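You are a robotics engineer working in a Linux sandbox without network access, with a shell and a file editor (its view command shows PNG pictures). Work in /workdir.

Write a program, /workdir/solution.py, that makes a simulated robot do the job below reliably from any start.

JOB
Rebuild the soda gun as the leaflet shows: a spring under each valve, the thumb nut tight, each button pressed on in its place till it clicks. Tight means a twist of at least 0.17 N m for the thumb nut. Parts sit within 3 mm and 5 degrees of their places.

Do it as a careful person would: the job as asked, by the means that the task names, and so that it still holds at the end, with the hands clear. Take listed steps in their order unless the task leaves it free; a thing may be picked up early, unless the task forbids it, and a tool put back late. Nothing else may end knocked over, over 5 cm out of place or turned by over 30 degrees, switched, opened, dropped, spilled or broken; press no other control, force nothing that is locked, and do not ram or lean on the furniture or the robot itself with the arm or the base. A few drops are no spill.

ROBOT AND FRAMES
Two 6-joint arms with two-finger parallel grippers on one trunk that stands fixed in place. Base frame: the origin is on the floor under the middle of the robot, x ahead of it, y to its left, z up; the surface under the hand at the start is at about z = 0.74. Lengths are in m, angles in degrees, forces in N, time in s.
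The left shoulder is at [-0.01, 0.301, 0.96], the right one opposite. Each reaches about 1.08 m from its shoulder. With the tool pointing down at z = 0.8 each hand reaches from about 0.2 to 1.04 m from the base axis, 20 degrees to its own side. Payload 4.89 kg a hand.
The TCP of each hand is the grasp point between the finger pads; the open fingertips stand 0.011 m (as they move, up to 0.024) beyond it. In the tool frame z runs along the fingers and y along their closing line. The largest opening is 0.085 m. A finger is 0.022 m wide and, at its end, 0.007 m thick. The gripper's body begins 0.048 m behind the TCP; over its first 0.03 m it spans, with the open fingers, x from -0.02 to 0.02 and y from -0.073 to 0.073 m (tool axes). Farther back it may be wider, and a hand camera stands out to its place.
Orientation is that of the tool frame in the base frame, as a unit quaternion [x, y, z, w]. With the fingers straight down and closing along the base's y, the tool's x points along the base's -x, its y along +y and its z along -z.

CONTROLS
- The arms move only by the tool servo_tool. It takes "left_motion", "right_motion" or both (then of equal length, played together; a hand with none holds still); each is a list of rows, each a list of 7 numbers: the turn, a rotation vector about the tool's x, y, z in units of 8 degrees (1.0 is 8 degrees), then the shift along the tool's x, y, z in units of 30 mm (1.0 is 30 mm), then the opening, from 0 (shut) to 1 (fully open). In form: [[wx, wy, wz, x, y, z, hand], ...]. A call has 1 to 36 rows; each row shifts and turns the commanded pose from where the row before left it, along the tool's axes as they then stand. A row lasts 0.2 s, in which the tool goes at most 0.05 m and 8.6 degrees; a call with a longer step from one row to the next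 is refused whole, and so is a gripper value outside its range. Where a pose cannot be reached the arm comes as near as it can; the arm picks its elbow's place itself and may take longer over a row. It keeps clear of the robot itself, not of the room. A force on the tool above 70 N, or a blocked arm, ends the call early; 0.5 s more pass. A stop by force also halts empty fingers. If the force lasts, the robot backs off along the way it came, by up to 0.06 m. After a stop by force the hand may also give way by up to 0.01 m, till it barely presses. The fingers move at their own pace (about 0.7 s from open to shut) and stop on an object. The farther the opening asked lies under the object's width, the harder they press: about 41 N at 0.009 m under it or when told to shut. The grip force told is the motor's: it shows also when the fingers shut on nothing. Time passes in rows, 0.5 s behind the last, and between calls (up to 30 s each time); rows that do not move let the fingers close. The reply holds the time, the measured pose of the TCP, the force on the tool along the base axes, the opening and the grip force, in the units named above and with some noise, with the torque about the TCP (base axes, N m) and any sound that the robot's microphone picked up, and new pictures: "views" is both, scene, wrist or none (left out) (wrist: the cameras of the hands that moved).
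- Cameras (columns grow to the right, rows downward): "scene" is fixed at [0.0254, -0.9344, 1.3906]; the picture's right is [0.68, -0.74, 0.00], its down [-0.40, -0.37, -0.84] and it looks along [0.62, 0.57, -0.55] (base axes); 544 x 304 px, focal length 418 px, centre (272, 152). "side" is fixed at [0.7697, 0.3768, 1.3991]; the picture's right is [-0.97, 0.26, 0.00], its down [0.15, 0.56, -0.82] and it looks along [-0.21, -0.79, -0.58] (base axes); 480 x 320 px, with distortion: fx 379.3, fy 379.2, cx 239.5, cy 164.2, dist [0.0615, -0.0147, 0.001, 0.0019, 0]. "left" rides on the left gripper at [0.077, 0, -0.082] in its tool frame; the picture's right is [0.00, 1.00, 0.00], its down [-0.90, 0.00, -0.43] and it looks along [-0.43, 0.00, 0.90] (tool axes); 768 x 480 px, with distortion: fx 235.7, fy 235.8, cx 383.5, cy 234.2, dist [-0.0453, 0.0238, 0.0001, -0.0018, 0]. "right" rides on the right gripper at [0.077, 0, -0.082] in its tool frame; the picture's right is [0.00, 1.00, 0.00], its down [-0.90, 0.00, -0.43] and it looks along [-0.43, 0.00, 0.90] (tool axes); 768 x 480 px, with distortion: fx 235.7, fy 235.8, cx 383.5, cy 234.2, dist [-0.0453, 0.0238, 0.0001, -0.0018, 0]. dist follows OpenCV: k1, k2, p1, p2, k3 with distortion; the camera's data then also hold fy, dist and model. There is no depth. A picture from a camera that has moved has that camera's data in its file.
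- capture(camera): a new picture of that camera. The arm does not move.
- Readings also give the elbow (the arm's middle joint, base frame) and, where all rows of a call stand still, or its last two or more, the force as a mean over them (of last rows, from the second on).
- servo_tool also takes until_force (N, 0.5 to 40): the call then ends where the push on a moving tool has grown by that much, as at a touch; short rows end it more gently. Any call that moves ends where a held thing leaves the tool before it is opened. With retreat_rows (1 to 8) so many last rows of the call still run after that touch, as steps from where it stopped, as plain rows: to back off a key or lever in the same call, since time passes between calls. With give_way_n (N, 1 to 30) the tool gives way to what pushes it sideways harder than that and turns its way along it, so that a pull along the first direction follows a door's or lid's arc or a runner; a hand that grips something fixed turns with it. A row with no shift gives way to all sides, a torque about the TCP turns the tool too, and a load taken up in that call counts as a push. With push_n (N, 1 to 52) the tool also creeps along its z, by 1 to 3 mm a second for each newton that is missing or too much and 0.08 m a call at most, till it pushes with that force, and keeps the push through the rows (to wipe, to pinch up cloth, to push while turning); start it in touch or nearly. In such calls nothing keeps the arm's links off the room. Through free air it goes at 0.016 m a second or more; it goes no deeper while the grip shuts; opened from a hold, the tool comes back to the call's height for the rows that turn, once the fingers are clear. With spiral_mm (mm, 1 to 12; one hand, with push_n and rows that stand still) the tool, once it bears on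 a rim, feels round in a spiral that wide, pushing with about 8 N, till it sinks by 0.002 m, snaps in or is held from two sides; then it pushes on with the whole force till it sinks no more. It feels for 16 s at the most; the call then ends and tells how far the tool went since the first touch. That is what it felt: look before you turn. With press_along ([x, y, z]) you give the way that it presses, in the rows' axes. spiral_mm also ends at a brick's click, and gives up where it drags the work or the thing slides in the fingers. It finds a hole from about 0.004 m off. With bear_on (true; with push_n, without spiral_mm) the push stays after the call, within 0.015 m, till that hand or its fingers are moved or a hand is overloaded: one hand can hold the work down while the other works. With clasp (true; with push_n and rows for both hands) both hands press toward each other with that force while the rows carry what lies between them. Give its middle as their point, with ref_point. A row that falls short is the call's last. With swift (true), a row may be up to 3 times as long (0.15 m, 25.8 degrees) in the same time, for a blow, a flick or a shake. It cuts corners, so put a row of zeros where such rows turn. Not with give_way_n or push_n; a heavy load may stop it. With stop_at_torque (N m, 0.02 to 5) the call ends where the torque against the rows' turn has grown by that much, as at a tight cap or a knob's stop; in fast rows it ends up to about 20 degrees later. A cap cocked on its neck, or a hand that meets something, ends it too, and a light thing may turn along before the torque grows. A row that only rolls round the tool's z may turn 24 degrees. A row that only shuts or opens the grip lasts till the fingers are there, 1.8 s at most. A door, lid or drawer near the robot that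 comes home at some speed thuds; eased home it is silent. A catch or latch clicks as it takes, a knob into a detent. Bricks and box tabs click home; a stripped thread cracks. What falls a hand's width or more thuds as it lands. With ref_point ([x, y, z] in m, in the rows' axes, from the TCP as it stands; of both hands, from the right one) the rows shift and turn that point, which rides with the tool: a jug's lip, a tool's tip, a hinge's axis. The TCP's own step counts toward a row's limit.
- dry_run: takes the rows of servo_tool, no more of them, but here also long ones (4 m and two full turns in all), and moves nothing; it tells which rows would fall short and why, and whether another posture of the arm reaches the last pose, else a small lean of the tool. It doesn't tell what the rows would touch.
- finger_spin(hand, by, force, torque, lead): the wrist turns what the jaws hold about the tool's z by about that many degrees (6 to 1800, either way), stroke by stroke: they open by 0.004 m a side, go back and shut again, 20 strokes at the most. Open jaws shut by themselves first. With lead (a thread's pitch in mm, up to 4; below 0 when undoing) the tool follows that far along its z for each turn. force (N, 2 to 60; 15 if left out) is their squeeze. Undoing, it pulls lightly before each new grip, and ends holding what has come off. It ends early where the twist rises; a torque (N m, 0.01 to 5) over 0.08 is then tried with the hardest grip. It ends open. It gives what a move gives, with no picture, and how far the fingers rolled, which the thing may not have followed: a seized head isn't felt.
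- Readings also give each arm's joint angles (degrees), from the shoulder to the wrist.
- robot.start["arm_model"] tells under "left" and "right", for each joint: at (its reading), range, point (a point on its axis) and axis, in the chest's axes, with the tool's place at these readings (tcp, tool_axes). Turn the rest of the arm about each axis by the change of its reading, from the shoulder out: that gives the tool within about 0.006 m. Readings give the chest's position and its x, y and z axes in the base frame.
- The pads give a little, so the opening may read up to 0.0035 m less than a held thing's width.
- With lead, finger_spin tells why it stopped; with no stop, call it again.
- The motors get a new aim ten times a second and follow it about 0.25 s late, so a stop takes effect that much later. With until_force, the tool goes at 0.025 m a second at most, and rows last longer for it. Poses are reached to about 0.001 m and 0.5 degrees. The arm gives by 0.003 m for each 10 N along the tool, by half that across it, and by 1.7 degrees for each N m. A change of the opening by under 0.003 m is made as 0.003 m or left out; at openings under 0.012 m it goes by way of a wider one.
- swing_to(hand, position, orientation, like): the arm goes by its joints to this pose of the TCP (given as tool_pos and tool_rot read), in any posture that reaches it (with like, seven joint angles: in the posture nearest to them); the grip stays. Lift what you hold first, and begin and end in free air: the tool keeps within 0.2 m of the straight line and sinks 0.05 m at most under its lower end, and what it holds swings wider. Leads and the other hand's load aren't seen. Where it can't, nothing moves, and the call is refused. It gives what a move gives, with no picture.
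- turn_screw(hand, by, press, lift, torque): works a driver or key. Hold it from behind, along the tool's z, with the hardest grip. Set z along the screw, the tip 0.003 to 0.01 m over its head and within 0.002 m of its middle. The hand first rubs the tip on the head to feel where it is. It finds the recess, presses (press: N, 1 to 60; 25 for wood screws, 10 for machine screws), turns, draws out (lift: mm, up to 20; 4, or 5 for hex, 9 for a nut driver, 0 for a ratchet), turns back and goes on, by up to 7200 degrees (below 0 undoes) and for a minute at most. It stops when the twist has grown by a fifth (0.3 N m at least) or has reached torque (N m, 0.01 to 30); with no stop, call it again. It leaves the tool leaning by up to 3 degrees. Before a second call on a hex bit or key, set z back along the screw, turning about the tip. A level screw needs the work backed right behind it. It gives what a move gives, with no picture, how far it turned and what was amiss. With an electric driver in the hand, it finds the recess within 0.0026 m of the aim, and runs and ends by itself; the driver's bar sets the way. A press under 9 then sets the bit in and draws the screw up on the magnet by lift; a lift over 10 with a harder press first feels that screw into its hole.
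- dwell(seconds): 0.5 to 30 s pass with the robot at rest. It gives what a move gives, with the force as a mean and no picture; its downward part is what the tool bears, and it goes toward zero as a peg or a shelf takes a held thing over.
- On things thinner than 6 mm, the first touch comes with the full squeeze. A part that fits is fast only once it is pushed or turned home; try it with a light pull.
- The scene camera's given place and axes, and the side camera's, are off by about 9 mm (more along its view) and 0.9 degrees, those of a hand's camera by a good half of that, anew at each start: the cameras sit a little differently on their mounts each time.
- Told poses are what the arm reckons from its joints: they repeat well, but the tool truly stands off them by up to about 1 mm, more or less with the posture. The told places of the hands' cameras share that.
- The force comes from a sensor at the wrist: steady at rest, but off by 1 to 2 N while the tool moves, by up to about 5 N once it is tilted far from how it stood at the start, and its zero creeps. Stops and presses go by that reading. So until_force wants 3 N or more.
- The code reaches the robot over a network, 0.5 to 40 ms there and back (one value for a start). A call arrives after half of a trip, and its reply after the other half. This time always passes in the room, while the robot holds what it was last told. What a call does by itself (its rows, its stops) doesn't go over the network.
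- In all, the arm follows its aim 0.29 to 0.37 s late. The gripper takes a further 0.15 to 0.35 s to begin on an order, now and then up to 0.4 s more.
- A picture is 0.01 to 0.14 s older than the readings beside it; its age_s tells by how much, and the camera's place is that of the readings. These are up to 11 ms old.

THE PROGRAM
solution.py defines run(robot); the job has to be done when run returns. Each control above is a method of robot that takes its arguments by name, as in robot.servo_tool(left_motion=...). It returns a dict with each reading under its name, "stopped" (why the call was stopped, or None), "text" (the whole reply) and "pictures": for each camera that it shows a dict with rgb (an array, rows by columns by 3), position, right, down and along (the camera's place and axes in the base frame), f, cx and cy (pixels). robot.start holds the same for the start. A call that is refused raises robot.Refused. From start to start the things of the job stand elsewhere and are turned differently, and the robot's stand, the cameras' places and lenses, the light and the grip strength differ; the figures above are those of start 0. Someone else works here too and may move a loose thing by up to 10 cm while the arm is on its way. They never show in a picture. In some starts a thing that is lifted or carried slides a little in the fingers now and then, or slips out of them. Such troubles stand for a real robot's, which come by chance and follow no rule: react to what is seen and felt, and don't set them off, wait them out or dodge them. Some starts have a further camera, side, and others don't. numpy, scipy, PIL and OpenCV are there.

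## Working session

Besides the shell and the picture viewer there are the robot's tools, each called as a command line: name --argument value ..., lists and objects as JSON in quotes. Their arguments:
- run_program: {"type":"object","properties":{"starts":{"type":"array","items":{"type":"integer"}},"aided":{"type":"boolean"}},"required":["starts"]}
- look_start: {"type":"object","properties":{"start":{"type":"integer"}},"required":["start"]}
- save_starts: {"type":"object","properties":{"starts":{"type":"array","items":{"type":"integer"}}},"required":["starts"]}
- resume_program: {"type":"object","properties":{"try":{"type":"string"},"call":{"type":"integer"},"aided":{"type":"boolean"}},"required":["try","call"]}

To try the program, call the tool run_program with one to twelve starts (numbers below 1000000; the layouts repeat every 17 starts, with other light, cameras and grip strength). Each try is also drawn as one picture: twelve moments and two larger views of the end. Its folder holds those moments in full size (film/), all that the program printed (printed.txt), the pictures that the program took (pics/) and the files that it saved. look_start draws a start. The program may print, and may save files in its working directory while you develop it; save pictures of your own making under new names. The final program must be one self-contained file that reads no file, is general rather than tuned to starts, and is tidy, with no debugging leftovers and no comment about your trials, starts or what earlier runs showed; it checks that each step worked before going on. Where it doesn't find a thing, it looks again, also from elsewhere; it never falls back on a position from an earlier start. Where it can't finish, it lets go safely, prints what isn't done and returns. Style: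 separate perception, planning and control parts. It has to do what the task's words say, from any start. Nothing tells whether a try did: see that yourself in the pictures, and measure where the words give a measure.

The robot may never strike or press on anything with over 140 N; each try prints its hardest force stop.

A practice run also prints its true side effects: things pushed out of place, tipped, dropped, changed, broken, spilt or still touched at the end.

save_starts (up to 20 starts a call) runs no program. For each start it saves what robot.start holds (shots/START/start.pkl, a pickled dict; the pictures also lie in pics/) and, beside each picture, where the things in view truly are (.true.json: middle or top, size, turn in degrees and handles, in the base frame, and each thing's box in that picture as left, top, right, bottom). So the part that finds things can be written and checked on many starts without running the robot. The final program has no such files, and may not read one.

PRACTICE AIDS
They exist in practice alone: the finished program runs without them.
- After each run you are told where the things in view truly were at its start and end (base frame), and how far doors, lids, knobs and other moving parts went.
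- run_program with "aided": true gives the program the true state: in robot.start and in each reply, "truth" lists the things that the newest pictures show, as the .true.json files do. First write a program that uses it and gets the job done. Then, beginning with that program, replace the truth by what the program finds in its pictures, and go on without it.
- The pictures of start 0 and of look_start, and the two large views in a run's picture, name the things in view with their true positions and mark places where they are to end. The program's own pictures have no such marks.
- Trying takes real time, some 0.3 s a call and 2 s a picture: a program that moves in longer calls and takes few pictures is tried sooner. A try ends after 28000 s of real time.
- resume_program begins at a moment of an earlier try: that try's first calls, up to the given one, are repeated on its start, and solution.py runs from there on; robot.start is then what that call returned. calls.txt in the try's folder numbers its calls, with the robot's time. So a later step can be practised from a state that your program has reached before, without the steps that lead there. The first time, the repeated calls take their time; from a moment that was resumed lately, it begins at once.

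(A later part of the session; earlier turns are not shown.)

```bash
cd /workdir && cat src/00*.py src/0[1-9]*.py 2>/dev/null | head -400
```

```text
"""Rebuild the soda gun with the right arm and its hand camera.

The file has four parts: the dimensions of the things, perception (pictures to
poses), planning (reach, clearance, routes, grasps) and control (the arm and the
steps of the leaflet).  Lengths are in metres, angles in degrees.
"""
from collections import Counter
from contextlib import suppress
from dataclasses import dataclass, field, replace
from functools import cached_property, partial
from itertools import product

import cv2
import numpy as np
from scipy import ndimage as ndi
from scipy.optimize import least_squares
from scipy.spatial import cKDTree
from scipy.spatial.transform import Rotation

# ======================================================================
# Dimensions
# ======================================================================
UP = np.array([0.0, 0.0, 1.0])
TABLE_Z = 0.74

# The gun's frame: origin on its top face amid the bores, x toward the handle, z up.
GUN_HEIGHT = 0.085
BORES = np.array([[x, y, 0.0] for y in (0.014, -0.014) for x in (0.026, 0.0, -0.026)])
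BORE_RADIUS = 0.0066
STUD = np.array([0.061, 0.0, 0.0])
STUD_HEIGHT = 0.017
GUN_BOXES = [((-0.045, -0.030, -0.085), (0.078, 0.030, 0.0)),        # head and nozzle
             ((0.078, -0.024, -0.085), (0.212, 0.024, 0.0)),         # handle
             ((0.018, -0.038, -0.085), (0.042, 0.038, -0.008)),      # front fork of the stand
             ((0.150, -0.029, -0.085), (0.178, 0.029, -0.008)),      # rear fork
             ((0.057, -0.004, 0.0), (0.065, 0.004, STUD_HEIGHT))]    # stud
GUN_FOOT = ((-0.064, -0.044, -0.085), (0.212, 0.044, -0.080))
GUN_FITTINGS = ((-0.034, -0.022, 0.0), (0.074, 0.022, 0.022))

# The plate's frame is the gun's once the plate is on; its origin is on its top face.
PLATE_HOLES = np.vstack([BORES, STUD])
PLATE_HOLE_RADIUS = 0.0036
PLATE_ENDS = (-0.044, 0.073)
PLATE_WIDTH = 0.058
PLATE_THICKNESS = 0.005
PLATE_REST = 0.014      # the height of the block on which it lies at first
PLATE_SEAT = 0.0055     # its top face over the gun's once it is on

# The small parts as stacks of cylinders (radius, from, to) along their axes.
SHAPES = {"spring": [(0.006, 0.0, 0.016)],
          "spool": [(0.006, 0.0, 0.013), (0.003, 0.013, 0.028)],
          "nut": [(0.006, 0.0, 0.005), (0.0125, 0.005, 0.016)],
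          "button": [(0.008, 0.0, 0.014)]}
STEM_TOP = 0.016        # of a seated spool, over the gun's top face
NUT_ENTRY = 0.005       # how far the nut sinks onto the stud before its thread bites
SPOOL_RINGS = (0.0035, 0.0095)
# The buttons in the order of BORES, as on the leaflet.
BUTTONS = ("red", "yellow", "white", "orange", "green", "blue")
BUTTON_HUES = {"red": 2.0, "orange": 25.0, "yellow": 48.0, "green": 129.0, "blue": 220.0}
# The steps of the leaflet: what goes on, and at which bore.
STEPS = ([(name, k) for name in ("spring", "spool") for k in range(6)] + [("plate", None), ("nut", None)]
         + [(colour, k) for k, colour in enumerate(BUTTONS)])

LEAFLET_LEAN = 57.0

# The rack's frame: origin amid its top face, x along it.
RACK_SIZE = (0.253, 0.084, 0.012)
RACK_BOX = (-np.array(RACK_SIZE) * [0.5, 0.5, 1], np.array(RACK_SIZE) * [0.5, 0.5, 0])
DIMPLES = np.array([[0.044 * (k - 2.5), y, -0.004] for k in range(6) for y in (-0.024, 0.024)])
DIMPLE_RADIUS = 0.0063

# The hand, in the tool's frame.
CAMERA_PLACE = np.array([0.0768, 0.0, -0.0817])
CAMERA_AXES = np.array([[0.0, -0.9029, -0.4298], [1.0, 0.0, 0.0], [0.0, -0.4298, 0.9029]])
FREE_SIGHT = (-17.0, 30.0)      # from the picture's edge to the fingertips, off the tool's z
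MAX_OPENING = 0.085
PAD_HALF_WIDTH = 0.011

# The right arm, in the base frame.
SHOULDER = np.array([0.06, -0.42, 0.96])
NEAREST_X = 0.31
UPPER_ARM, FOREARM = 0.425, 0.392
WRIST_SIDE, WRIST_LINK, WRIST_LENGTH = 0.134, 0.0997, 0.242
LINK_RADII = (0.045, 0.045, 0.045, 0.062)       # the three pieces of the wrist, and the forearm


def fingertip(opening):
    """How far the fingertips stand beyond the TCP: the fingers swing on 57.5 mm links."""
    return np.sqrt(0.0575 ** 2 - (opening / 2 - 0.0055) ** 2) - 0.0334


def unit(vector):
    return vector / np.linalg.norm(vector)


def heading(yaw):
    return np.array([np.cos(np.radians(yaw)), np.sin(np.radians(yaw)), 0.0])


def bearing(vector):
    return float(np.degrees(np.arctan2(vector[1], vector[0])))


def wrap(angle):
    return (angle + 180.0) % 360.0 - 180.0


def turn_about(axis, angle):
    return Rotation.from_rotvec(np.radians(angle) * np.asarray(axis, float)).as_matrix()


class Frame:
    """A rigid frame: axes in the columns of R, origin at p."""

    def __init__(self, R, p):
        self.R, self.p = np.array(R, float), np.array(p, float)

    @classmethod
    def level(cls, p, yaw):
        return cls(turn_about(UP, yaw), p)

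    @property
    def yaw(self):
        return bearing(self.R[:, 0])

    def world(self, points):
        return np.asarray(points, float) @ self.R.T + self.p

    def local(self, points):
        return (np.asarray(points, float) - self.p) @ self.R


class Pose(Frame):
    """A pose of the tool with a level closing line.

    At yaw 0 the camera is on the robot's side of the hand; a positive pitch
    leans the hand so that the camera rises.
    """

    def __init__(self, p, spin=0.0, pitch=0.0):
        self.spin, self.pitch = float(spin), float(pitch)
        super().__init__(turn_about(UP, spin) @ turn_about((0, 1, 0), 180.0 + pitch), p)

    def moved(self, shift):
        return Pose(self.p + shift, self.spin, self.pitch)

    def toward(self, other, share):
        return Pose(self.p + share * (other.p - self.p), self.spin + share * (other.spin - self.spin),
                    self.pitch + share * (other.pitch - self.pitch))
```

```bash
cd /workdir && cat src/10_view.py src/12_scene.py
```

```text
# ======================================================================
# Perception
# ======================================================================
@dataclass
class Calibration:
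    """What has to be learnt about the hand camera at each start."""
    offset: np.ndarray = field(default_factory=lambda: np.zeros(3))    # of its told place from the arm's
    mount: np.ndarray = field(default_factory=lambda: np.zeros(6))     # rotation vector and shift
    white: np.ndarray = field(default_factory=lambda: np.ones(3))      # gains that make the table grey


class View:
    """One picture of the hand camera, with the camera's corrected pose."""

    def __init__(self, picture, opening, calibration):
        self.rgb = (np.asarray(picture["rgb"]) * calibration.white).astype(np.float32)
        self.gray = self.rgb.mean(axis=2)
        self.picture, self.opening = picture, opening
        self.focal = np.array([picture["f"], picture.get("fy", picture["f"])], float)
        self.centre = np.array([picture["cx"], picture["cy"]], float)
        self.dist = np.array(picture.get("dist", np.zeros(5)), float)
        axes = np.array([picture["right"], picture["down"], picture["along"]], float).T
        self.told = Frame(Rotation.from_matrix(axes).as_matrix(), np.array(picture["position"]) - calibration.offset)
        turn = self.told.R @ Rotation.from_matrix(CAMERA_AXES).as_matrix().T
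        self.tool = Frame(turn, self.told.p - turn @ CAMERA_PLACE)
        self.correct(calibration.mount)

    def correct(self, correction):
        """Apply the mount's error: a rotation vector and a shift, in the camera's axes."""
        self.camera = Frame(self.told.R @ Rotation.from_rotvec(correction[:3]).as_matrix(),
                            self.told.world(correction[3:]))
        return self

    @cached_property
    def edges(self):
        layers = zip(tones(self.rgb, 30), (0.8, 1.1, 1.1), (1.0, 0.6, 0.3))
        return edge_field([cv2.GaussianBlur(layer, (0, 0), blur) * gain for layer, blur, gain in layers])

    def scale(self, point):
        """Pixels per metre at a point."""
        return self.focal[0] / max(self.camera.local(point)[2], 0.02)

    def project(self, points):
        q = self.camera.local(points)
        depth = np.maximum(q[..., 2], 1e-3)
        x, y = np.clip(q[..., 0] / depth, -3, 3), np.clip(q[..., 1] / depth, -3, 3)
        k1, k2, p1, p2, k3 = self.dist
        r = x * x + y * y
        gain = 1 + r * (k1 + r * (k2 + r * k3))
        bent = np.stack([x * gain + 2 * p1 * x * y + p2 * (r + 2 * x * x),
                         y * gain + p1 * (r + 2 * y * y) + 2 * p2 * x * y], axis=-1)
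        return bent * self.focal + self.centre

    def rays(self, pixels):
        matrix = np.array([[self.focal[0], 0, self.centre[0]], [0, self.focal[1], self.centre[1]], [0, 0, 1]])
        flat = cv2.undistortPointsIter(np.asarray(pixels, float).reshape(-1, 1, 2), matrix, self.dist,
                                       None, None, (cv2.TERM_CRITERIA_COUNT, 30, 0)).reshape(-1, 2)
        return np.c_[flat, np.ones(len(flat))] @ self.camera.R.T

    def at_height(self, point, z):
        """Where the line of sight through a point meets the level z."""
        ray = np.asarray(point) - self.camera.p
        return self.camera.p + ray * ((z - self.camera.p[2]) / ray[..., 2:])

    def sample(self, points, image=None, interpolation=cv2.INTER_CUBIC):
        """The picture's values at a two-dimensional array of points in space."""
        pixels = self.project(points).astype(np.float32)
        return cv2.remap(self.gray if image is None else image, pixels[..., 0], pixels[..., 1], interpolation)

    def outline(self, corners):
        """The convex hull of some points, as a polygon in the picture."""
        return cv2.convexHull(np.round(self.project(corners)).astype(np.int32))

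    def visible(self, grid, solids=()):
        """Which points of a level grid are in the picture and behind neither the hand nor a convex solid."""
        mask = np.ones(self.gray.shape, np.uint8)
        for points in hand_silhouette(self.opening):
            cv2.fillConvexPoly(mask, self.outline(self.tool.world(points)), 0)
        mask[[0, -1], :] = mask[:, [0, -1]] = 0
        seen = self.sample(grid, cv2.erode(mask, np.ones((7, 7), np.uint8)), cv2.INTER_NEAREST)
        for corners in solids:
            corners = np.minimum(corners, [np.inf, np.inf, self.camera.p[2] - 0.02])
            paint(seen, grid, self.at_height(corners, grid[0, 0, 2]), 0)
        return seen > 0


def box_corners(low, high):
    return np.array([[x, y, z] for x in (low[0], high[0]) for y in (low[1], high[1]) for z in (low[2], high[2])])


def hand_silhouette(opening):
    """Convex pieces of the gripper that the hand camera sees, in the tool's frame."""
    inner, tip = opening / 2, fingertip(opening)
    pieces = [box_corners((-0.02, -0.045, -0.075), (0.022, 0.045, -0.046))]
    for side in (1, -1):
        pad = box_corners((-0.011, inner, tip - 0.040), (0.011, inner + 0.014, tip))
        link = np.vstack([box_corners((-0.015, inner - 0.002, tip - 0.052), (0.015, inner + 0.034, tip - 0.038)),
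                          box_corners((-0.019, 0.006, -0.072), (0.020, 0.078, -0.066))])
        pieces += [pad * [1, side, 1], link * [1, side, 1]]
    return pieces


def level_grid(centre, half, step):
    """A level square grid of points about a centre."""
    ticks = np.arange(-round(half / step), round(half / step) + 1) * step
    return np.stack(np.meshgrid(ticks, ticks, [0.0], indexing="ij"), axis=-1)[:, :, 0] + centre


def paint(image, grid, points, value):
    """Fill the convex hull of some points in an image that is laid out like a level grid."""
    cells = (np.asarray(points)[:, :2] - grid[0, 0, :2]) / (grid[1, 0, 0] - grid[0, 0, 0])
    hull = cv2.convexHull(np.round(16 * cells[:, ::-1].clip(-5000, 5000)).astype(np.int32))
    return cv2.fillConvexPoly(image, hull, value, cv2.LINE_8, 4)


def fit_hole(view, centre, radius, search, normal=UP):
    """Middle and contrast of a dark round hole near `centre`, in the plane through it."""
    across = unit(np.cross(normal, [0.6, 0.8, 0.1]))
    angles = np.linspace(0, 2 * np.pi, 40, endpoint=False)
    spokes = np.outer(np.cos(angles), across) + np.outer(np.sin(angles), np.cross(normal, across))
    centre = np.array(centre, float)
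    for reach in (search, 0.001, 0.0008):
        radii = radius + np.arange(-reach, reach, 1e-4)
        profile = view.sample(centre + radii[None, :, None] * spokes[:, None, :])
        profile = ndi.uniform_filter1d(profile, 3, axis=0, mode="wrap")
        slope = ndi.gaussian_filter1d(profile, 3, axis=1, order=1, mode="nearest")
        edge = radii[slope.argmax(axis=1)]
        design = np.c_[np.cos(angles), np.sin(angles), np.ones(len(angles))]
        fit = least_squares(lambda q: design @ q - edge, [0, 0, radius], loss="soft_l1", f_scale=1e-4)
        centre += fit.x[0] * across + fit.x[1] * np.cross(normal, across)
    return centre, float(np.median(np.abs(fit.fun)))


def fit_level_frame(model, seen):
    """The level frame that best carries model points onto seen ones."""
    a, b = model - model.mean(axis=0), seen - seen.mean(axis=0)
    yaw = np.degrees(np.arctan2(np.sum(a[:, 0] * b[:, 1] - a[:, 1] * b[:, 0]), np.sum(a[:, :2] * b[:, :2])))
    frame = Frame.level(np.zeros(3), yaw)
    return Frame(frame.R, seen.mean(axis=0) - frame.world(model.mean(axis=0)))


def match_holes(view, grid, holes, radius, solids=()):
    """Search a level grid for a pattern of dark holes; returns (score, frame)."""
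    step = grid[1, 0, 0] - grid[0, 0, 0]
    picture = np.log(ndi.gaussian_filter(view.sample(grid), 0.0007 / step).clip(0) + 6)
    span = int(np.ceil((radius + 0.004) / step))
    x, y = np.mgrid[-span:span + 1, -span:span + 1] * step
    distance = np.hypot(x, y)
    inside = (distance < 0.8 * radius).astype(np.float32)
    ring = (distance > radius + 0.0007) & (distance < radius + 0.0037)
    sectors = [(ring & (x * a > 0) & (y * b > 0)).astype(np.float32) for a in (1, -1) for b in (1, -1)]
    darkness = (np.min([cv2.filter2D(picture, -1, k / k.sum()) for k in sectors], axis=0)
                - cv2.filter2D(picture, -1, inside / inside.sum()))
    darkness *= view.visible(grid, solids)
    darkness = np.sqrt(darkness.clip(0, 1.0)).astype(np.float32)
    best = (0.0, None)
    for yaw in np.arange(0, 360, 3.0):
        shifts = Frame.level(np.zeros(3), yaw).world(holes)[:, :2] / step
        layers = [cv2.warpAffine(darkness, np.float32([[1, 0, -j], [0, 1, -i]]), darkness.shape[::-1])
                  for i, j in shifts]
        score = 0.5 * (np.mean(layers, axis=0) + np.min(layers, axis=0))
        peak = np.unravel_index(score.argmax(), score.shape)
        if score[peak] > best[0]:
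            best = (float(score[peak]), Frame.level(grid[peak], yaw))
    return best


def find_gun(view, near, half):
    """The gun's frame from its six empty bores, or None."""
    grid = level_grid([near[0], near[1], TABLE_Z + GUN_HEIGHT], half, 0.0015)
    score, gun = match_holes(view, grid, BORES, BORE_RADIUS)
    if score < 0.5:
        return None
    lane = np.array([[[x, y, 0.0] for x in np.linspace(0.09, 0.17, 9)] for y in (-0.008, 0.0, 0.008)])
    ahead, behind = (np.median(view.sample(gun.world(lane * [sign, 1, 1]))) for sign in (1, -1))
    if ahead > behind:
        gun = Frame.level(gun.p, gun.yaw + 180)
    return fit_level_frame(BORES, np.array([fit_hole(view, b, BORE_RADIUS, 0.003)[0] for b in gun.world(BORES)]))


def bore_pixels(view, gun, reach):
    """Where the middles of the six bores lie in a picture, or None if they are not all clear."""
    shifts = np.concatenate([level_grid(UP * z, reach, 0.001).reshape(-1, 1, 3)
                             for z in np.linspace(-reach, reach, 7)])
    rim = np.array([heading(angle) for angle in range(0, 360, 30)]) * BORE_RADIUS
    inner, outer = (np.log(view.sample(gun.world((BORES[:, None] + k * rim).reshape(-1, 3) + shifts)).clip(0) + 6)
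                    for k in (0.75, 1.25))
    shift = shifts[np.argmax((outer - inner).mean(axis=1)), 0]
    fits = [fit_hole(view, bore, BORE_RADIUS, 0.0016) for bore in gun.world(BORES + shift)]
    if max(scatter for _, scatter in fits) > 0.0005:
        return None
    return view.project(np.array([centre for centre, _ in fits]))


def calibrate(views, gun):
    """The camera mount's error and the gun's frame from pictures of the bores at several turns.

    The height of the gun's top face is taken as known.  Returns the correction,
    the frame and the residual in pixels.
    """
    def frame(q):
        return Frame.level(gun.p + [q[6], q[7], 0.0], gun.yaw + np.degrees(q[8]))

    def residual(q, seen):
        bores = frame(q).world(BORES)
        misses = [(view.correct(q[:6]).project(bores) - pixels).ravel() for view, pixels in seen]
        return np.concatenate(misses + [5 * q[:3], 10 * q[3:6]])

    guess, error = np.zeros(9), np.inf
    for reach in (0.016, 0.004):
        seen = [(view, bore_pixels(view.correct(guess[:6]), frame(guess), reach)) for view in views]
        seen = [(view, pixels) for view, pixels in seen if pixels is not None]
        if len(seen) < 4:
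            return guess[:6], frame(guess), np.inf
        fit = least_squares(residual, guess, args=(seen,), x_scale=1e-3, loss="soft_l1", f_scale=0.3)
        guess, error = fit.x, float(np.sqrt(np.mean(fit.fun ** 2)))
    return guess[:6], frame(guess), error


def white_balance(views, gun):
    """Gains that make the table in front of the gun neutral grey."""
    grid = level_grid(gun.world([0.05, 0.0, -GUN_HEIGHT]), 0.15, 0.003)
    colours = np.vstack([view.sample(grid, view.rgb)[view.visible(grid, gun_solids(gun))] for view in views])
    tint = np.median((colours + 1) / (colours + 1).mean(axis=1, keepdims=True), axis=0)
    return 110.0 / np.median(colours) / tint


def gun_solids(gun, margin=0.003):
    return [gun.world(box_corners(np.array(low) - margin, np.array(high) + margin)) for low, high in GUN_BOXES]


def tones(rgb, floor=8):
    """Log brightness, warmth (red over blue) and greenness of white-balanced colours."""
    red, green, blue = np.moveaxis(np.log(rgb.clip(0) + floor), -1, 0)
    return np.log(rgb.clip(0).mean(axis=-1) + floor), red - blue, 2 * green - red - blue


def mosaic(views, grid, solids=()):
    """Colours of a level grid, each from the nearest view that sees it, and where any view does."""
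    rgb, nearest = np.zeros(grid.shape, np.float32), np.full(grid.shape[:2], np.inf)
    for view in views:
        distance = np.where(view.visible(grid, solids), np.linalg.norm(grid - view.camera.p, axis=-1), np.inf)
        better = distance < nearest
        rgb[better], nearest[better] = view.sample(grid, view.rgb)[better], distance[better]
    seen = np.isfinite(nearest)
    rgb[~seen] = np.median(rgb[seen]) if seen.any() else 0
    return rgb, seen


def fuse(views, grid, solids, measure):
    """The mean of each view's map of a level grid, in which near views count most; and where it is known."""
    total, weights = np.zeros((2, *grid.shape[:2]))
    for view in views:
        weight = view.visible(grid, solids) / np.linalg.norm(grid - view.camera.p, axis=-1) ** 6
        total += weight * measure(view)
        weights += weight
    return total / np.maximum(weights, 1e-9), weights > 0


def find_leaflets(views, gun):
    """The cream cards that stand on the table: for each a frame amid its lower edge, and its width."""
    grid = level_grid([gun.p[0] + 0.2, gun.p[1] + 0.2, TABLE_Z + 0.003], 0.7, 0.003)
    rgb, seen = mosaic(views, grid, gun_solids(gun))
    light, warmth, _ = tones(cv2.GaussianBlur(rgb, (0, 0), 1))
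    card = seen & (warmth > 0.06) & (warmth < 0.3) & (light > np.log(100))
    card = ndi.binary_opening(ndi.binary_closing(card, iterations=1), np.ones((3, 3)))
    labels, count = ndi.label(card)
    leaflets = []
    for label in 1 + np.flatnonzero(np.bincount(labels.ravel())[1:] > 1500):
        points = grid[labels == label]
        fronts = []
        for yaw in np.arange(-40, 40.1, 0.5):
            depth = points @ heading(yaw)
            edges = depth.min() + np.arange(-0.008, 0.06, 0.001)
            nearer = np.searchsorted(np.sort(depth), edges)
            step = nearer[16:] - 2 * nearer[8:-8] + nearer[:-16]
            fronts.append((step.max(), yaw, edges[8 + step.argmax()]))
        _, yaw, edge = max(fronts)
        along = points[np.abs(points @ heading(yaw) - edge - 0.009) < 0.009] @ heading(yaw + 90)
        low, high = np.percentile(along, [0.5, 99.5])
        middle = heading(yaw) * (edge - 0.002) + heading(yaw + 90) * (low + high) / 2 + UP * TABLE_Z
        if high - low > 0.15 and middle[0] < gun.p[0] + 0.4:
            leaflets.append((Frame.level(middle, yaw), high - low + 0.008))
    return leaflets


def leaflet_solid(frame, width, margin=0.003):
    """The corners of a leaflet on its stand, in pairs from side to side."""
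    height = width / np.sqrt(2) * np.sin(np.radians(LEAFLET_LEAN))
    depth = height / np.tan(np.radians(LEAFLET_LEAN))
    section = [(-margin, 0.0), (-margin, 0.006), (depth - margin, height + 0.006), (depth + 0.02, 0.0)]
    return frame.world([[x, side * (width / 2 + margin), z] for x, z in section for side in (1, -1)])


def find_rack(views, gun, solids):
    """The frame of the flat black rack, by its outline, or None."""
    grid = level_grid([*gun.world([0.05, -0.12, 0])[:2], TABLE_Z + RACK_SIZE[2]], 0.36, 0.002)

    def slope(view, axis):
        light = cv2.GaussianBlur(np.log(view.sample(grid).clip(0) + 8), (0, 0), 0.8)
        return np.tanh(np.gradient(light, axis=axis) / 0.1)

    slopes = [fuse(views, grid, solids, partial(slope, axis=axis))[0] for axis in (0, 1)]
    half = np.array(RACK_SIZE[:2]) / 2
    sides = [(np.linspace(half * [a, b], half * [c, d], round(half[int(a == c)] / 0.001)), [(a + c) / 2, (b + d) / 2])
             for a, b, c, d in ((1, -1, 1, 1), (-1, -1, -1, 1), (-1, 1, 1, 1), (-1, -1, 1, -1))]
    points = np.vstack([line for line, _ in sides])
    normals = np.vstack([np.tile(normal, (len(line), 1)) for line, normal in sides])
    best = (0.25, None)
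    for yaw in np.arange(0, 180, 1.5):
        turn = turn_about(UP, yaw)[:2, :2]
        cells = tuple(np.round(points @ turn.T / 0.002).astype(int).T + 75)
        score = 0
        for axis in (0, 1):
            kernel = np.zeros((151, 151), np.float32)
            np.add.at(kernel, cells, normals @ turn[axis] / len(points))
            score = score + cv2.filter2D(slopes[axis], -1, kernel, borderType=cv2.BORDER_CONSTANT)
        peak = np.unravel_index(score.argmax(), score.shape)
        if score[peak] > best[0]:
            best = (float(score[peak]), Frame.level(grid[peak], yaw))
    return best[1] and refit_rack(views, best[1], solids)


def refit_rack(views, rack, solids):
    """The rack's frame, made exact by the rims of its dimples."""
    grid = level_grid(rack.p, 0.14, 0.001)
    edges, _ = fuse(views, grid, solids, lambda view: ndi.gaussian_gradient_magnitude(view.sample(grid), 0.8))
    rims = np.array([dimple + DIMPLE_RADIUS * heading(angle) for dimple in DIMPLES for angle in range(0, 360, 20)])

    def strength(frame):
        cells = (frame.world(rims) - grid[0, 0])[:, :2] / 0.001
        return np.sqrt(ndi.map_coordinates(edges, cells.T, order=1)).mean()

    places = level_grid(rack.p, 0.007, 0.001).reshape(-1, 3)
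    return max((Frame.level(place, rack.yaw + turn) for place in places for turn in np.arange(-3, 3.1, 0.5)),
               key=strength)


def find_plate(views, solids, levels=(TABLE_Z + PLATE_REST, TABLE_Z)):
    """The frame of the button plate from its seven holes, as it lies at about one of some levels, or None."""
    matches = []
    for level in levels:
        for view in views:
            centre = view.at_height(view.camera.world([0.0, -0.25, 1.0]), level + PLATE_THICKNESS)
            grid = level_grid(centre, 0.18, 0.0013)
            matches.append((*match_holes(view, grid, PLATE_HOLES, PLATE_HOLE_RADIUS, solids), view))
        for score, frame, view in sorted(matches, key=lambda match: -match[0])[:4]:
            plate = score > 0.25 and refit_plate(view, frame)
            if plate and min(levels) - 0.005 < plate.p[2] - PLATE_THICKNESS < max(levels) + 0.009:
                return plate
    return None


def plate_pose(view, start, seen, stiffness):
    """The frame near another that puts the plate's holes where they are seen; stiffness keeps it level."""
    def frame(q):
        return Frame(Rotation.from_rotvec(q[3:]).as_matrix() @ start.R, start.p + q[:3])

    def residual(q):
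        return np.r_[(view.project(frame(q).world(PLATE_HOLES)) - pixels).ravel(), stiffness * frame(q).R[:2, 2]]

    pixels = view.project(seen)
    fit = least_squares(residual, np.zeros(6), x_scale=[1, 1, 1, 20, 20, 20], loss="soft_l1", f_scale=0.7)
    return frame(fit.x), np.abs(fit.fun[:-2]).max() / view.scale(start.p)


def refit_plate(view, plate):
    """The plate's exact frame, level if that fits, from one picture of its holes; None if they don't fit."""
    for search in (0.003, 0.003, 0.0015):
        holes = [fit_hole(view, hole, PLATE_HOLE_RADIUS, search, plate.R[:, 2]) for hole in plate.world(PLATE_HOLES)]
        seen = np.array([centre for centre, _ in holes])
        plate, miss = plate_pose(view, plate, seen, 2.0)
    level, level_miss = plate_pose(view, Frame.level(plate.p, plate.yaw), seen, 1000.0)
    DBG.append((miss,level_miss,max(s for _,s in holes),np.degrees(plate.R[2,:2]),plate.p,level.p))
    if max(scatter for _, scatter in holes) > 0.0006:
        return None
    return level if level_miss < 0.0007 else plate if miss < 0.0007 else None


def plate_box(depth, margin=0.0):
    return ((PLATE_ENDS[0] - margin, -PLATE_WIDTH / 2 - margin, -depth),
            (PLATE_ENDS[1] + margin, PLATE_WIDTH / 2 + margin, 0.0))
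```

```bash
cd /workdir && cat src/14_parts.py
```

```text
# The match below which something is no part of a kind, and the one above which it surely is.
SCORE_RANGE = {"spring": (0.42, 0.58), "spool": (0.5, 0.62), "nut": (0.56, 0.76), "button": (0.6, 0.76),
               "white": (0.46, 0.66)}


@dataclass(eq=False)
class Part:
    """A small loose part; a button goes by its colour."""
    name: str
    centre: np.ndarray
    axis: np.ndarray = field(default_factory=UP.copy)    # from its foot to its top
    score: float = 0.0

    kind = property(lambda self: "button" if self.name in BUTTONS else self.name)
    length = property(lambda self: SHAPES[self.kind][-1][2])
    body = property(lambda self: max(SHAPES[self.kind]))
    radius = property(lambda self: self.body[0])
    lying = property(lambda self: abs(self.axis[2]) < 0.5)
    upright = property(lambda self: self.axis[2] > 0.5)

    @property
    def doubt(self):
        """From 0 for a sure find to 1 for one that barely counts."""
        least, sure = SCORE_RANGE.get(self.name, SCORE_RANGE[self.kind])
        return (sure - self.score) / (sure - least)

    def along(self, height):
        """The point of its axis at some height over its foot."""
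        return self.centre + self.axis * (height - self.length / 2)

    def circle(self, radius, height, count=24):
        across = unit(np.cross(self.axis, [0.6, 0.7, 0.4]))
        angles = np.linspace(0, 2 * np.pi, count, endpoint=False)[:, None]
        return self.along(height) + radius * (np.cos(angles) * across + np.sin(angles) * np.cross(self.axis, across))

    def resting(self, level, axis):
        """The same part lying or standing on a level."""
        height = self.radius if abs(axis[2]) < 0.5 else self.length / 2
        return replace(self, centre=np.array([*self.centre[:2], level + height]), axis=axis)


def edge_field(layers):
    """Oriented edge strength that saturates at 1, as the three entries of a structure tensor."""
    across, down = ([cv2.Sobel(layer, -1, *order, scale=1 / 8) for layer in layers] for order in ((1, 0), (0, 1)))
    tensor = np.dstack([sum(a * a for a in across), sum(d * d for d in down),
                        2 ** 0.5 * sum(a * d for a, d in zip(across, down))])
    power = tensor[..., 0] + tensor[..., 1] + 1e-12
    slope = np.sqrt(power)
    slope = (slope - 2 * np.percentile(slope[::3, ::3], 30)).clip(0)
    return (tensor * (slope / (slope + 0.025) / power)[..., None]).astype(np.float32)


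def draw_part(view, part, origin, size):
    """A shaded sketch of a part and its silhouette, in a square patch of a picture."""
    canvas, silhouette = np.zeros((2, 4 * size, 4 * size), np.uint8)

    def pixels(points):
        return np.round(16 * ((view.project(points) - origin + 0.5) * 4 - 0.5)).astype(np.int32)

    def fill(image, shade, radius, *heights):
        points = np.vstack([part.circle(radius, height) for height in heights])
        cv2.fillConvexPoly(image, cv2.convexHull(pixels(points)), shade, shift=4)

    def line(shade, width, points):
        width = max(1, round(4 * width * view.scale(part.centre)))
        cv2.polylines(canvas, [pixels(points)], False, shade, width, shift=4)

    sight = view.camera.p - part.centre
    top_first = sight @ part.axis > 0
    for radius, low, high in SHAPES[part.kind][::1 if top_first else -1]:
        fill(silhouette, 255, radius, low, high)
        if part.kind == "spring":
            for height in np.linspace(low + 0.0005, high - 0.0005, 5):
                line(130, 0.0011, part.circle(radius - 0.0006, height)[np.r_[0:24, 0]])
            continue
        end = high if top_first else low
        fill(canvas, 60, radius, low, high)
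        for height in SPOOL_RINGS if part.kind == "spool" and low == 0 else ():
            ring = part.circle(radius, height)
            ring = np.roll(ring, 12 - np.argmax(ring @ sight), axis=0)
            line(0, 0.001, ring[6:19])
        fill(canvas, 90, radius, end)
        if part.kind == "button" and not top_first:
            fill(canvas, 65, 0.005, end)
        if part.kind == "nut" or part.kind == "button" and not top_first:
            fill(canvas, 0, 0.0032, end)
    sketch, silhouette = (cv2.resize(image, (size, size), interpolation=cv2.INTER_AREA).astype(np.float32) / 255
                          for image in (canvas, silhouette))
    return cv2.GaussianBlur(sketch, (0, 0), 1.1), silhouette


def match_part(view, part, shifts):
    """How well a part's edges explain a picture (0 to 1), for each of a grid of shifts."""
    scale = view.scale(part.centre)
    half, reach = int(0.027 * scale) + 4, int(1.6 * np.abs(shifts).max() * scale) + 3
    middle = view.project(part.centre)
    origin = np.round(middle) - half
    sketch, silhouette = draw_part(view, part, origin, 2 * half + 1)
    template = edge_field([sketch])
    window = (ndi.distance_transform_edt(silhouette < 0.5) < 0.003 * scale + 1.5).astype(np.float32)
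    cut = np.float32([[1, 0, reach - origin[0]], [0, 1, reach - origin[1]]])
    patch = cv2.warpAffine(view.edges, cut, (2 * (half + reach) + 1,) * 2, flags=cv2.INTER_NEAREST)
    energy = np.sum(template ** 2)
    overlap = cv2.matchTemplate(patch, template, cv2.TM_CCORR)
    present = cv2.matchTemplate(np.sum(patch ** 2, axis=2), window, cv2.TM_CCORR).clip(0)
    score = overlap / np.sqrt(energy * (present + 0.1 * energy))
    pixels = view.project(part.centre + shifts) - middle + reach
    return ndi.map_coordinates(score, [pixels[..., 1], pixels[..., 0]], order=3, mode="nearest")


def slide_part(views, part, reach):
    """The part shifted on its level to where it best explains the pictures."""
    shifts = level_grid(np.zeros(3), reach, reach / 12)
    weights = np.array([np.linalg.norm(part.centre - view.camera.p) ** -3 for view in views])
    score = sum(weight * match_part(view, part, shifts) for view, weight in zip(views, weights / weights.sum()))
    peak = np.unravel_index(score.argmax(), score.shape)
    return replace(part, centre=part.centre + shifts[peak], score=float(score[peak]))


def socket_darkness(views, button):
    """How much darker the middle of a button's foot is than the face round it, if any picture shows that."""
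    facing = [unit(button.centre - view.camera.p) @ button.axis for view in views]
    if max(facing) < 0.3:
        return 0.18
    view = views[np.argmax(facing)]
    inner, outer = (np.median(view.sample(button.circle(radius, 0.0)[None]).clip(0)) for radius in (0.0015, 0.0063))
    return np.log((outer + 6) / (inner + 6))


def right_way_round(views, part):
    """The part as it is or end for end, whichever the pictures bear out."""
    if part.kind == "spring" or part.kind == "spool" and not part.lying:
        return part
    fits = [slide_part(views, replace(part, axis=sign * part.axis), 0.004) for sign in (1, -1)]
    return max(fits, key=partial(socket_darkness, views) if part.kind == "button" else lambda fit: fit.score)


def fit_standing(views, part, scene):
    for reach in (0.011, 0.004):
        part = slide_part(views, part.resting(scene.level(part.centre, part.radius), UP), reach)
    return right_way_round(views, part)


def fit_lying(views, part, scene):
    level = scene.level(part.centre)
    span = 180 if part.kind in ("spring", "button") else 360
    lying = max((slide_part(views, part.resting(level, heading(yaw)), 0.012) for yaw in range(0, span, 20)),
                key=lambda fit: fit.score)
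    yaw = bearing(lying.axis)
    lying = max((slide_part(views, replace(lying, axis=heading(yaw + turn)), 0.003) for turn in range(-12, 13, 3)),
                key=lambda fit: fit.score)
    return right_way_round(views, lying)


def roundness(view, height):
    """Per pixel: how much there are edges in all directions within a small part's width."""
    blur = 0.0045 * view.focal[0] / (view.camera.p[2] - height)
    xx, yy, xy = np.moveaxis(cv2.GaussianBlur(view.edges, (0, 0), blur), -1, 0)
    return xx + yy - np.sqrt((xx - yy) ** 2 + 2 * xy ** 2)


def names_by_colour(view, point):
    """The parts that have the colour seen about a point."""
    grid = level_grid(point, 0.009, 0.001)
    colours = view.sample(grid, view.rgb)[np.linalg.norm(grid - point, axis=-1) < 0.009].clip(1)
    vividness = np.ptp(np.log(colours + 20), axis=1)
    colour = colours[vividness >= np.percentile(vividness, 80)].mean(axis=0)
    hue, saturation, _ = cv2.cvtColor(np.float32([[colour / 255]]), cv2.COLOR_RGB2HSV)[0, 0]
    warm = 17 < hue < 65
    if saturation > (0.33 if warm else 0.2):
        name = min(BUTTON_HUES, key=lambda name: abs(wrap(hue - BUTTON_HUES[name])))
        if abs(wrap(hue - BUTTON_HUES[name])) > 22:
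            return []
        return [name, "nut"] if warm else [name]
    return ["spool", "white"] if warm and saturation > 0.135 else ["spring", "white"]


def wiriness(view, point):
    """How much more fine detail there is within a spring's width about a point than farther out."""
    scale = view.scale(point)
    blur, half = max(1.0, 0.0006 * scale), int(0.018 * scale) + 6
    patch = cv2.getRectSubPix(view.gray, (2 * half + 1,) * 2, view.project(point).tolist())
    detail = np.abs(ndi.gaussian_laplace(np.log(patch.clip(0) + 30), blur)) * blur ** 2
    radius = np.hypot(*np.mgrid[-half:half + 1, -half:half + 1]) / scale
    return np.percentile(detail[radius < 0.0063], 60) - np.median(detail[(radius > 0.012) & (radius < 0.018)])


def identify(views, point, scene):
    """The part that best explains what some pictures show about a point, or None."""
    fits = [fit_standing(views, Part(name, point), scene) for name in names_by_colour(views[0], point)]
    best = max((fit.score for fit in fits), default=0.0)
    fits += [fit_lying(views, Part(fit.name, point), scene) for fit in fits
             if fit.score > max(0.3, best - 0.15) and best > 0.38]
    fits = [fit for fit in fits
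            if fit.name != "spring" or np.median([wiriness(view, fit.centre) for view in views]) > 0.028]
    part = max(fits, key=lambda fit: fit.score - 0.04 * (fit.name == "white") - 0.015 * fit.lying, default=None)
    return part and slide_part(views, part, 0.0015)


def glints(view, point):
    """Whether something about a point is much brighter than its surroundings."""
    grid = level_grid(point, 0.016, 0.0005)
    gray, inside = view.sample(grid), np.linalg.norm(grid - point, axis=-1) < 0.008
    return np.percentile(gray[inside], 97) > 1.3 * np.median(gray[~inside]) + 5


def spot_parts(views, scene, grid):
    """The small parts on a level grid, on the bench or on the gun, and which of its points could be seen."""
    height = grid[0, 0, 2]
    on_gun = height > scene.gun.p[2]
    solids = [] if on_gun else scene.solids()
    response, seen = fuse(views, grid, solids, lambda view: view.sample(grid, roundness(view, height)))
    peaks = (response == ndi.maximum_filter(response, 9)) & (response > 0.17)
    parts = []
    for point in grid[1:-1, 1:-1][peaks[1:-1, 1:-1]]:
        if scene.on_gun(point) != on_gun or scene.in_clutter(point) or not scene.near < point[0] < scene.far:
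            continue
        near = sorted((view for view in views if view.visible(level_grid(point, 0.004, 0.004), solids).all()),
                      key=lambda view: np.linalg.norm(view.camera.p - point))[:3]
        if not near or (scene.level(point) > TABLE_Z and "spring" in names_by_colour(near[0], point)
                        and not glints(near[0], point)):
            continue
        part = identify(near, point, scene)
        if part and part.doubt < 1:
            parts.append(part)
    parts.sort(key=lambda part: part.doubt)
    return [part for k, part in enumerate(parts)
            if all(np.linalg.norm(part.centre - other.centre) > 0.011 for other in parts[:k])], seen


def spot_on_gun(views, scene, name):
    """The part of some name that is loose on top of the gun, or None."""
    def fitted(part):
        gaps = np.linalg.norm((scene.gun.world(BORES) - part.centre)[:, :2], axis=1)
        return not part.lying and part.kind in ("spring", "spool") and gaps.min() < 0.005

    parts, _ = spot_parts(views, scene, level_grid(scene.gun.world([0.015, 0.0, 0.008]), 0.07, 0.002))
    parts = [identify(views, part.centre, scene) for part in parts if not fitted(part)]
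    return min((part for part in parts if part and part.name == name and part.doubt < 1 and not fitted(part)),
               key=lambda part: part.doubt, default=None)


def find_clutter(views, scene, grid):
    """Points on top of the things that are too big for parts and are not known otherwise."""
    solids = scene.solids(0.008) + [scene.gun.world(box_corners(*GUN_FOOT) * 1.1)]
    if scene.rack:
        solids.append(scene.rack.world(box_corners(*RACK_BOX) * 1.15))
    edges, _ = fuse(views, grid, solids, lambda view: view.sample(grid, view.edges[..., 0] + view.edges[..., 1]))
    colour, _ = fuse(views, grid, solids, lambda view: view.sample(grid, np.hypot(*tones(view.rgb)[1:])))
    labels, _ = ndi.label((edges > 0.5) | (colour > 0.4))
    spans = [max(rows.stop - rows.start, columns.stop - columns.start) for rows, columns in ndi.find_objects(labels)]
    bulky = ndi.binary_opening(colour > 0.4, np.ones((15, 15)))
    long_ones = np.isin(labels, 1 + np.flatnonzero(np.array(spans) > 55))
    heights = np.where(ndi.binary_dilation(bulky, iterations=4) & (labels > 0), 0.045,
                       np.where(long_ones, np.where(colour > 0.4, 0.035, 0.014), 0.0))
    points = np.dstack([grid[..., :2], TABLE_Z + heights])[::2, ::2]
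    return points[heights[::2, ::2] > 0]


def bore_signs(view, gun, bore):
    """The brightness of thin bright lines in a bore, and that of its darker parts, as shares of the face round it."""
    grid = level_grid(np.zeros(3), 0.011, 0.0004)
    gray, radius = ndi.gaussian_filter(view.sample(gun.world(grid + bore)), 0.7), np.linalg.norm(grid, axis=-1)
    lines = ndi.white_tophat(gray, footprint=np.hypot(*np.mgrid[-4:5, -4:5]) < 4.3)
    inside, face = radius < BORE_RADIUS - 0.0007, np.median(gray[(radius > 0.008) & (radius < 0.011)])
    return np.percentile(lines[inside], 97) / face, np.percentile(gray[inside], 30) / face


def bore_holds(view, gun, bore, name):
    """Whether a picture from above shows a glinting spring, or a pale spool, in a bore."""
    lines, darker = bore_signs(view, gun, bore)
    return lines > 0.22 if name == "spring" else darker > 0.85
```

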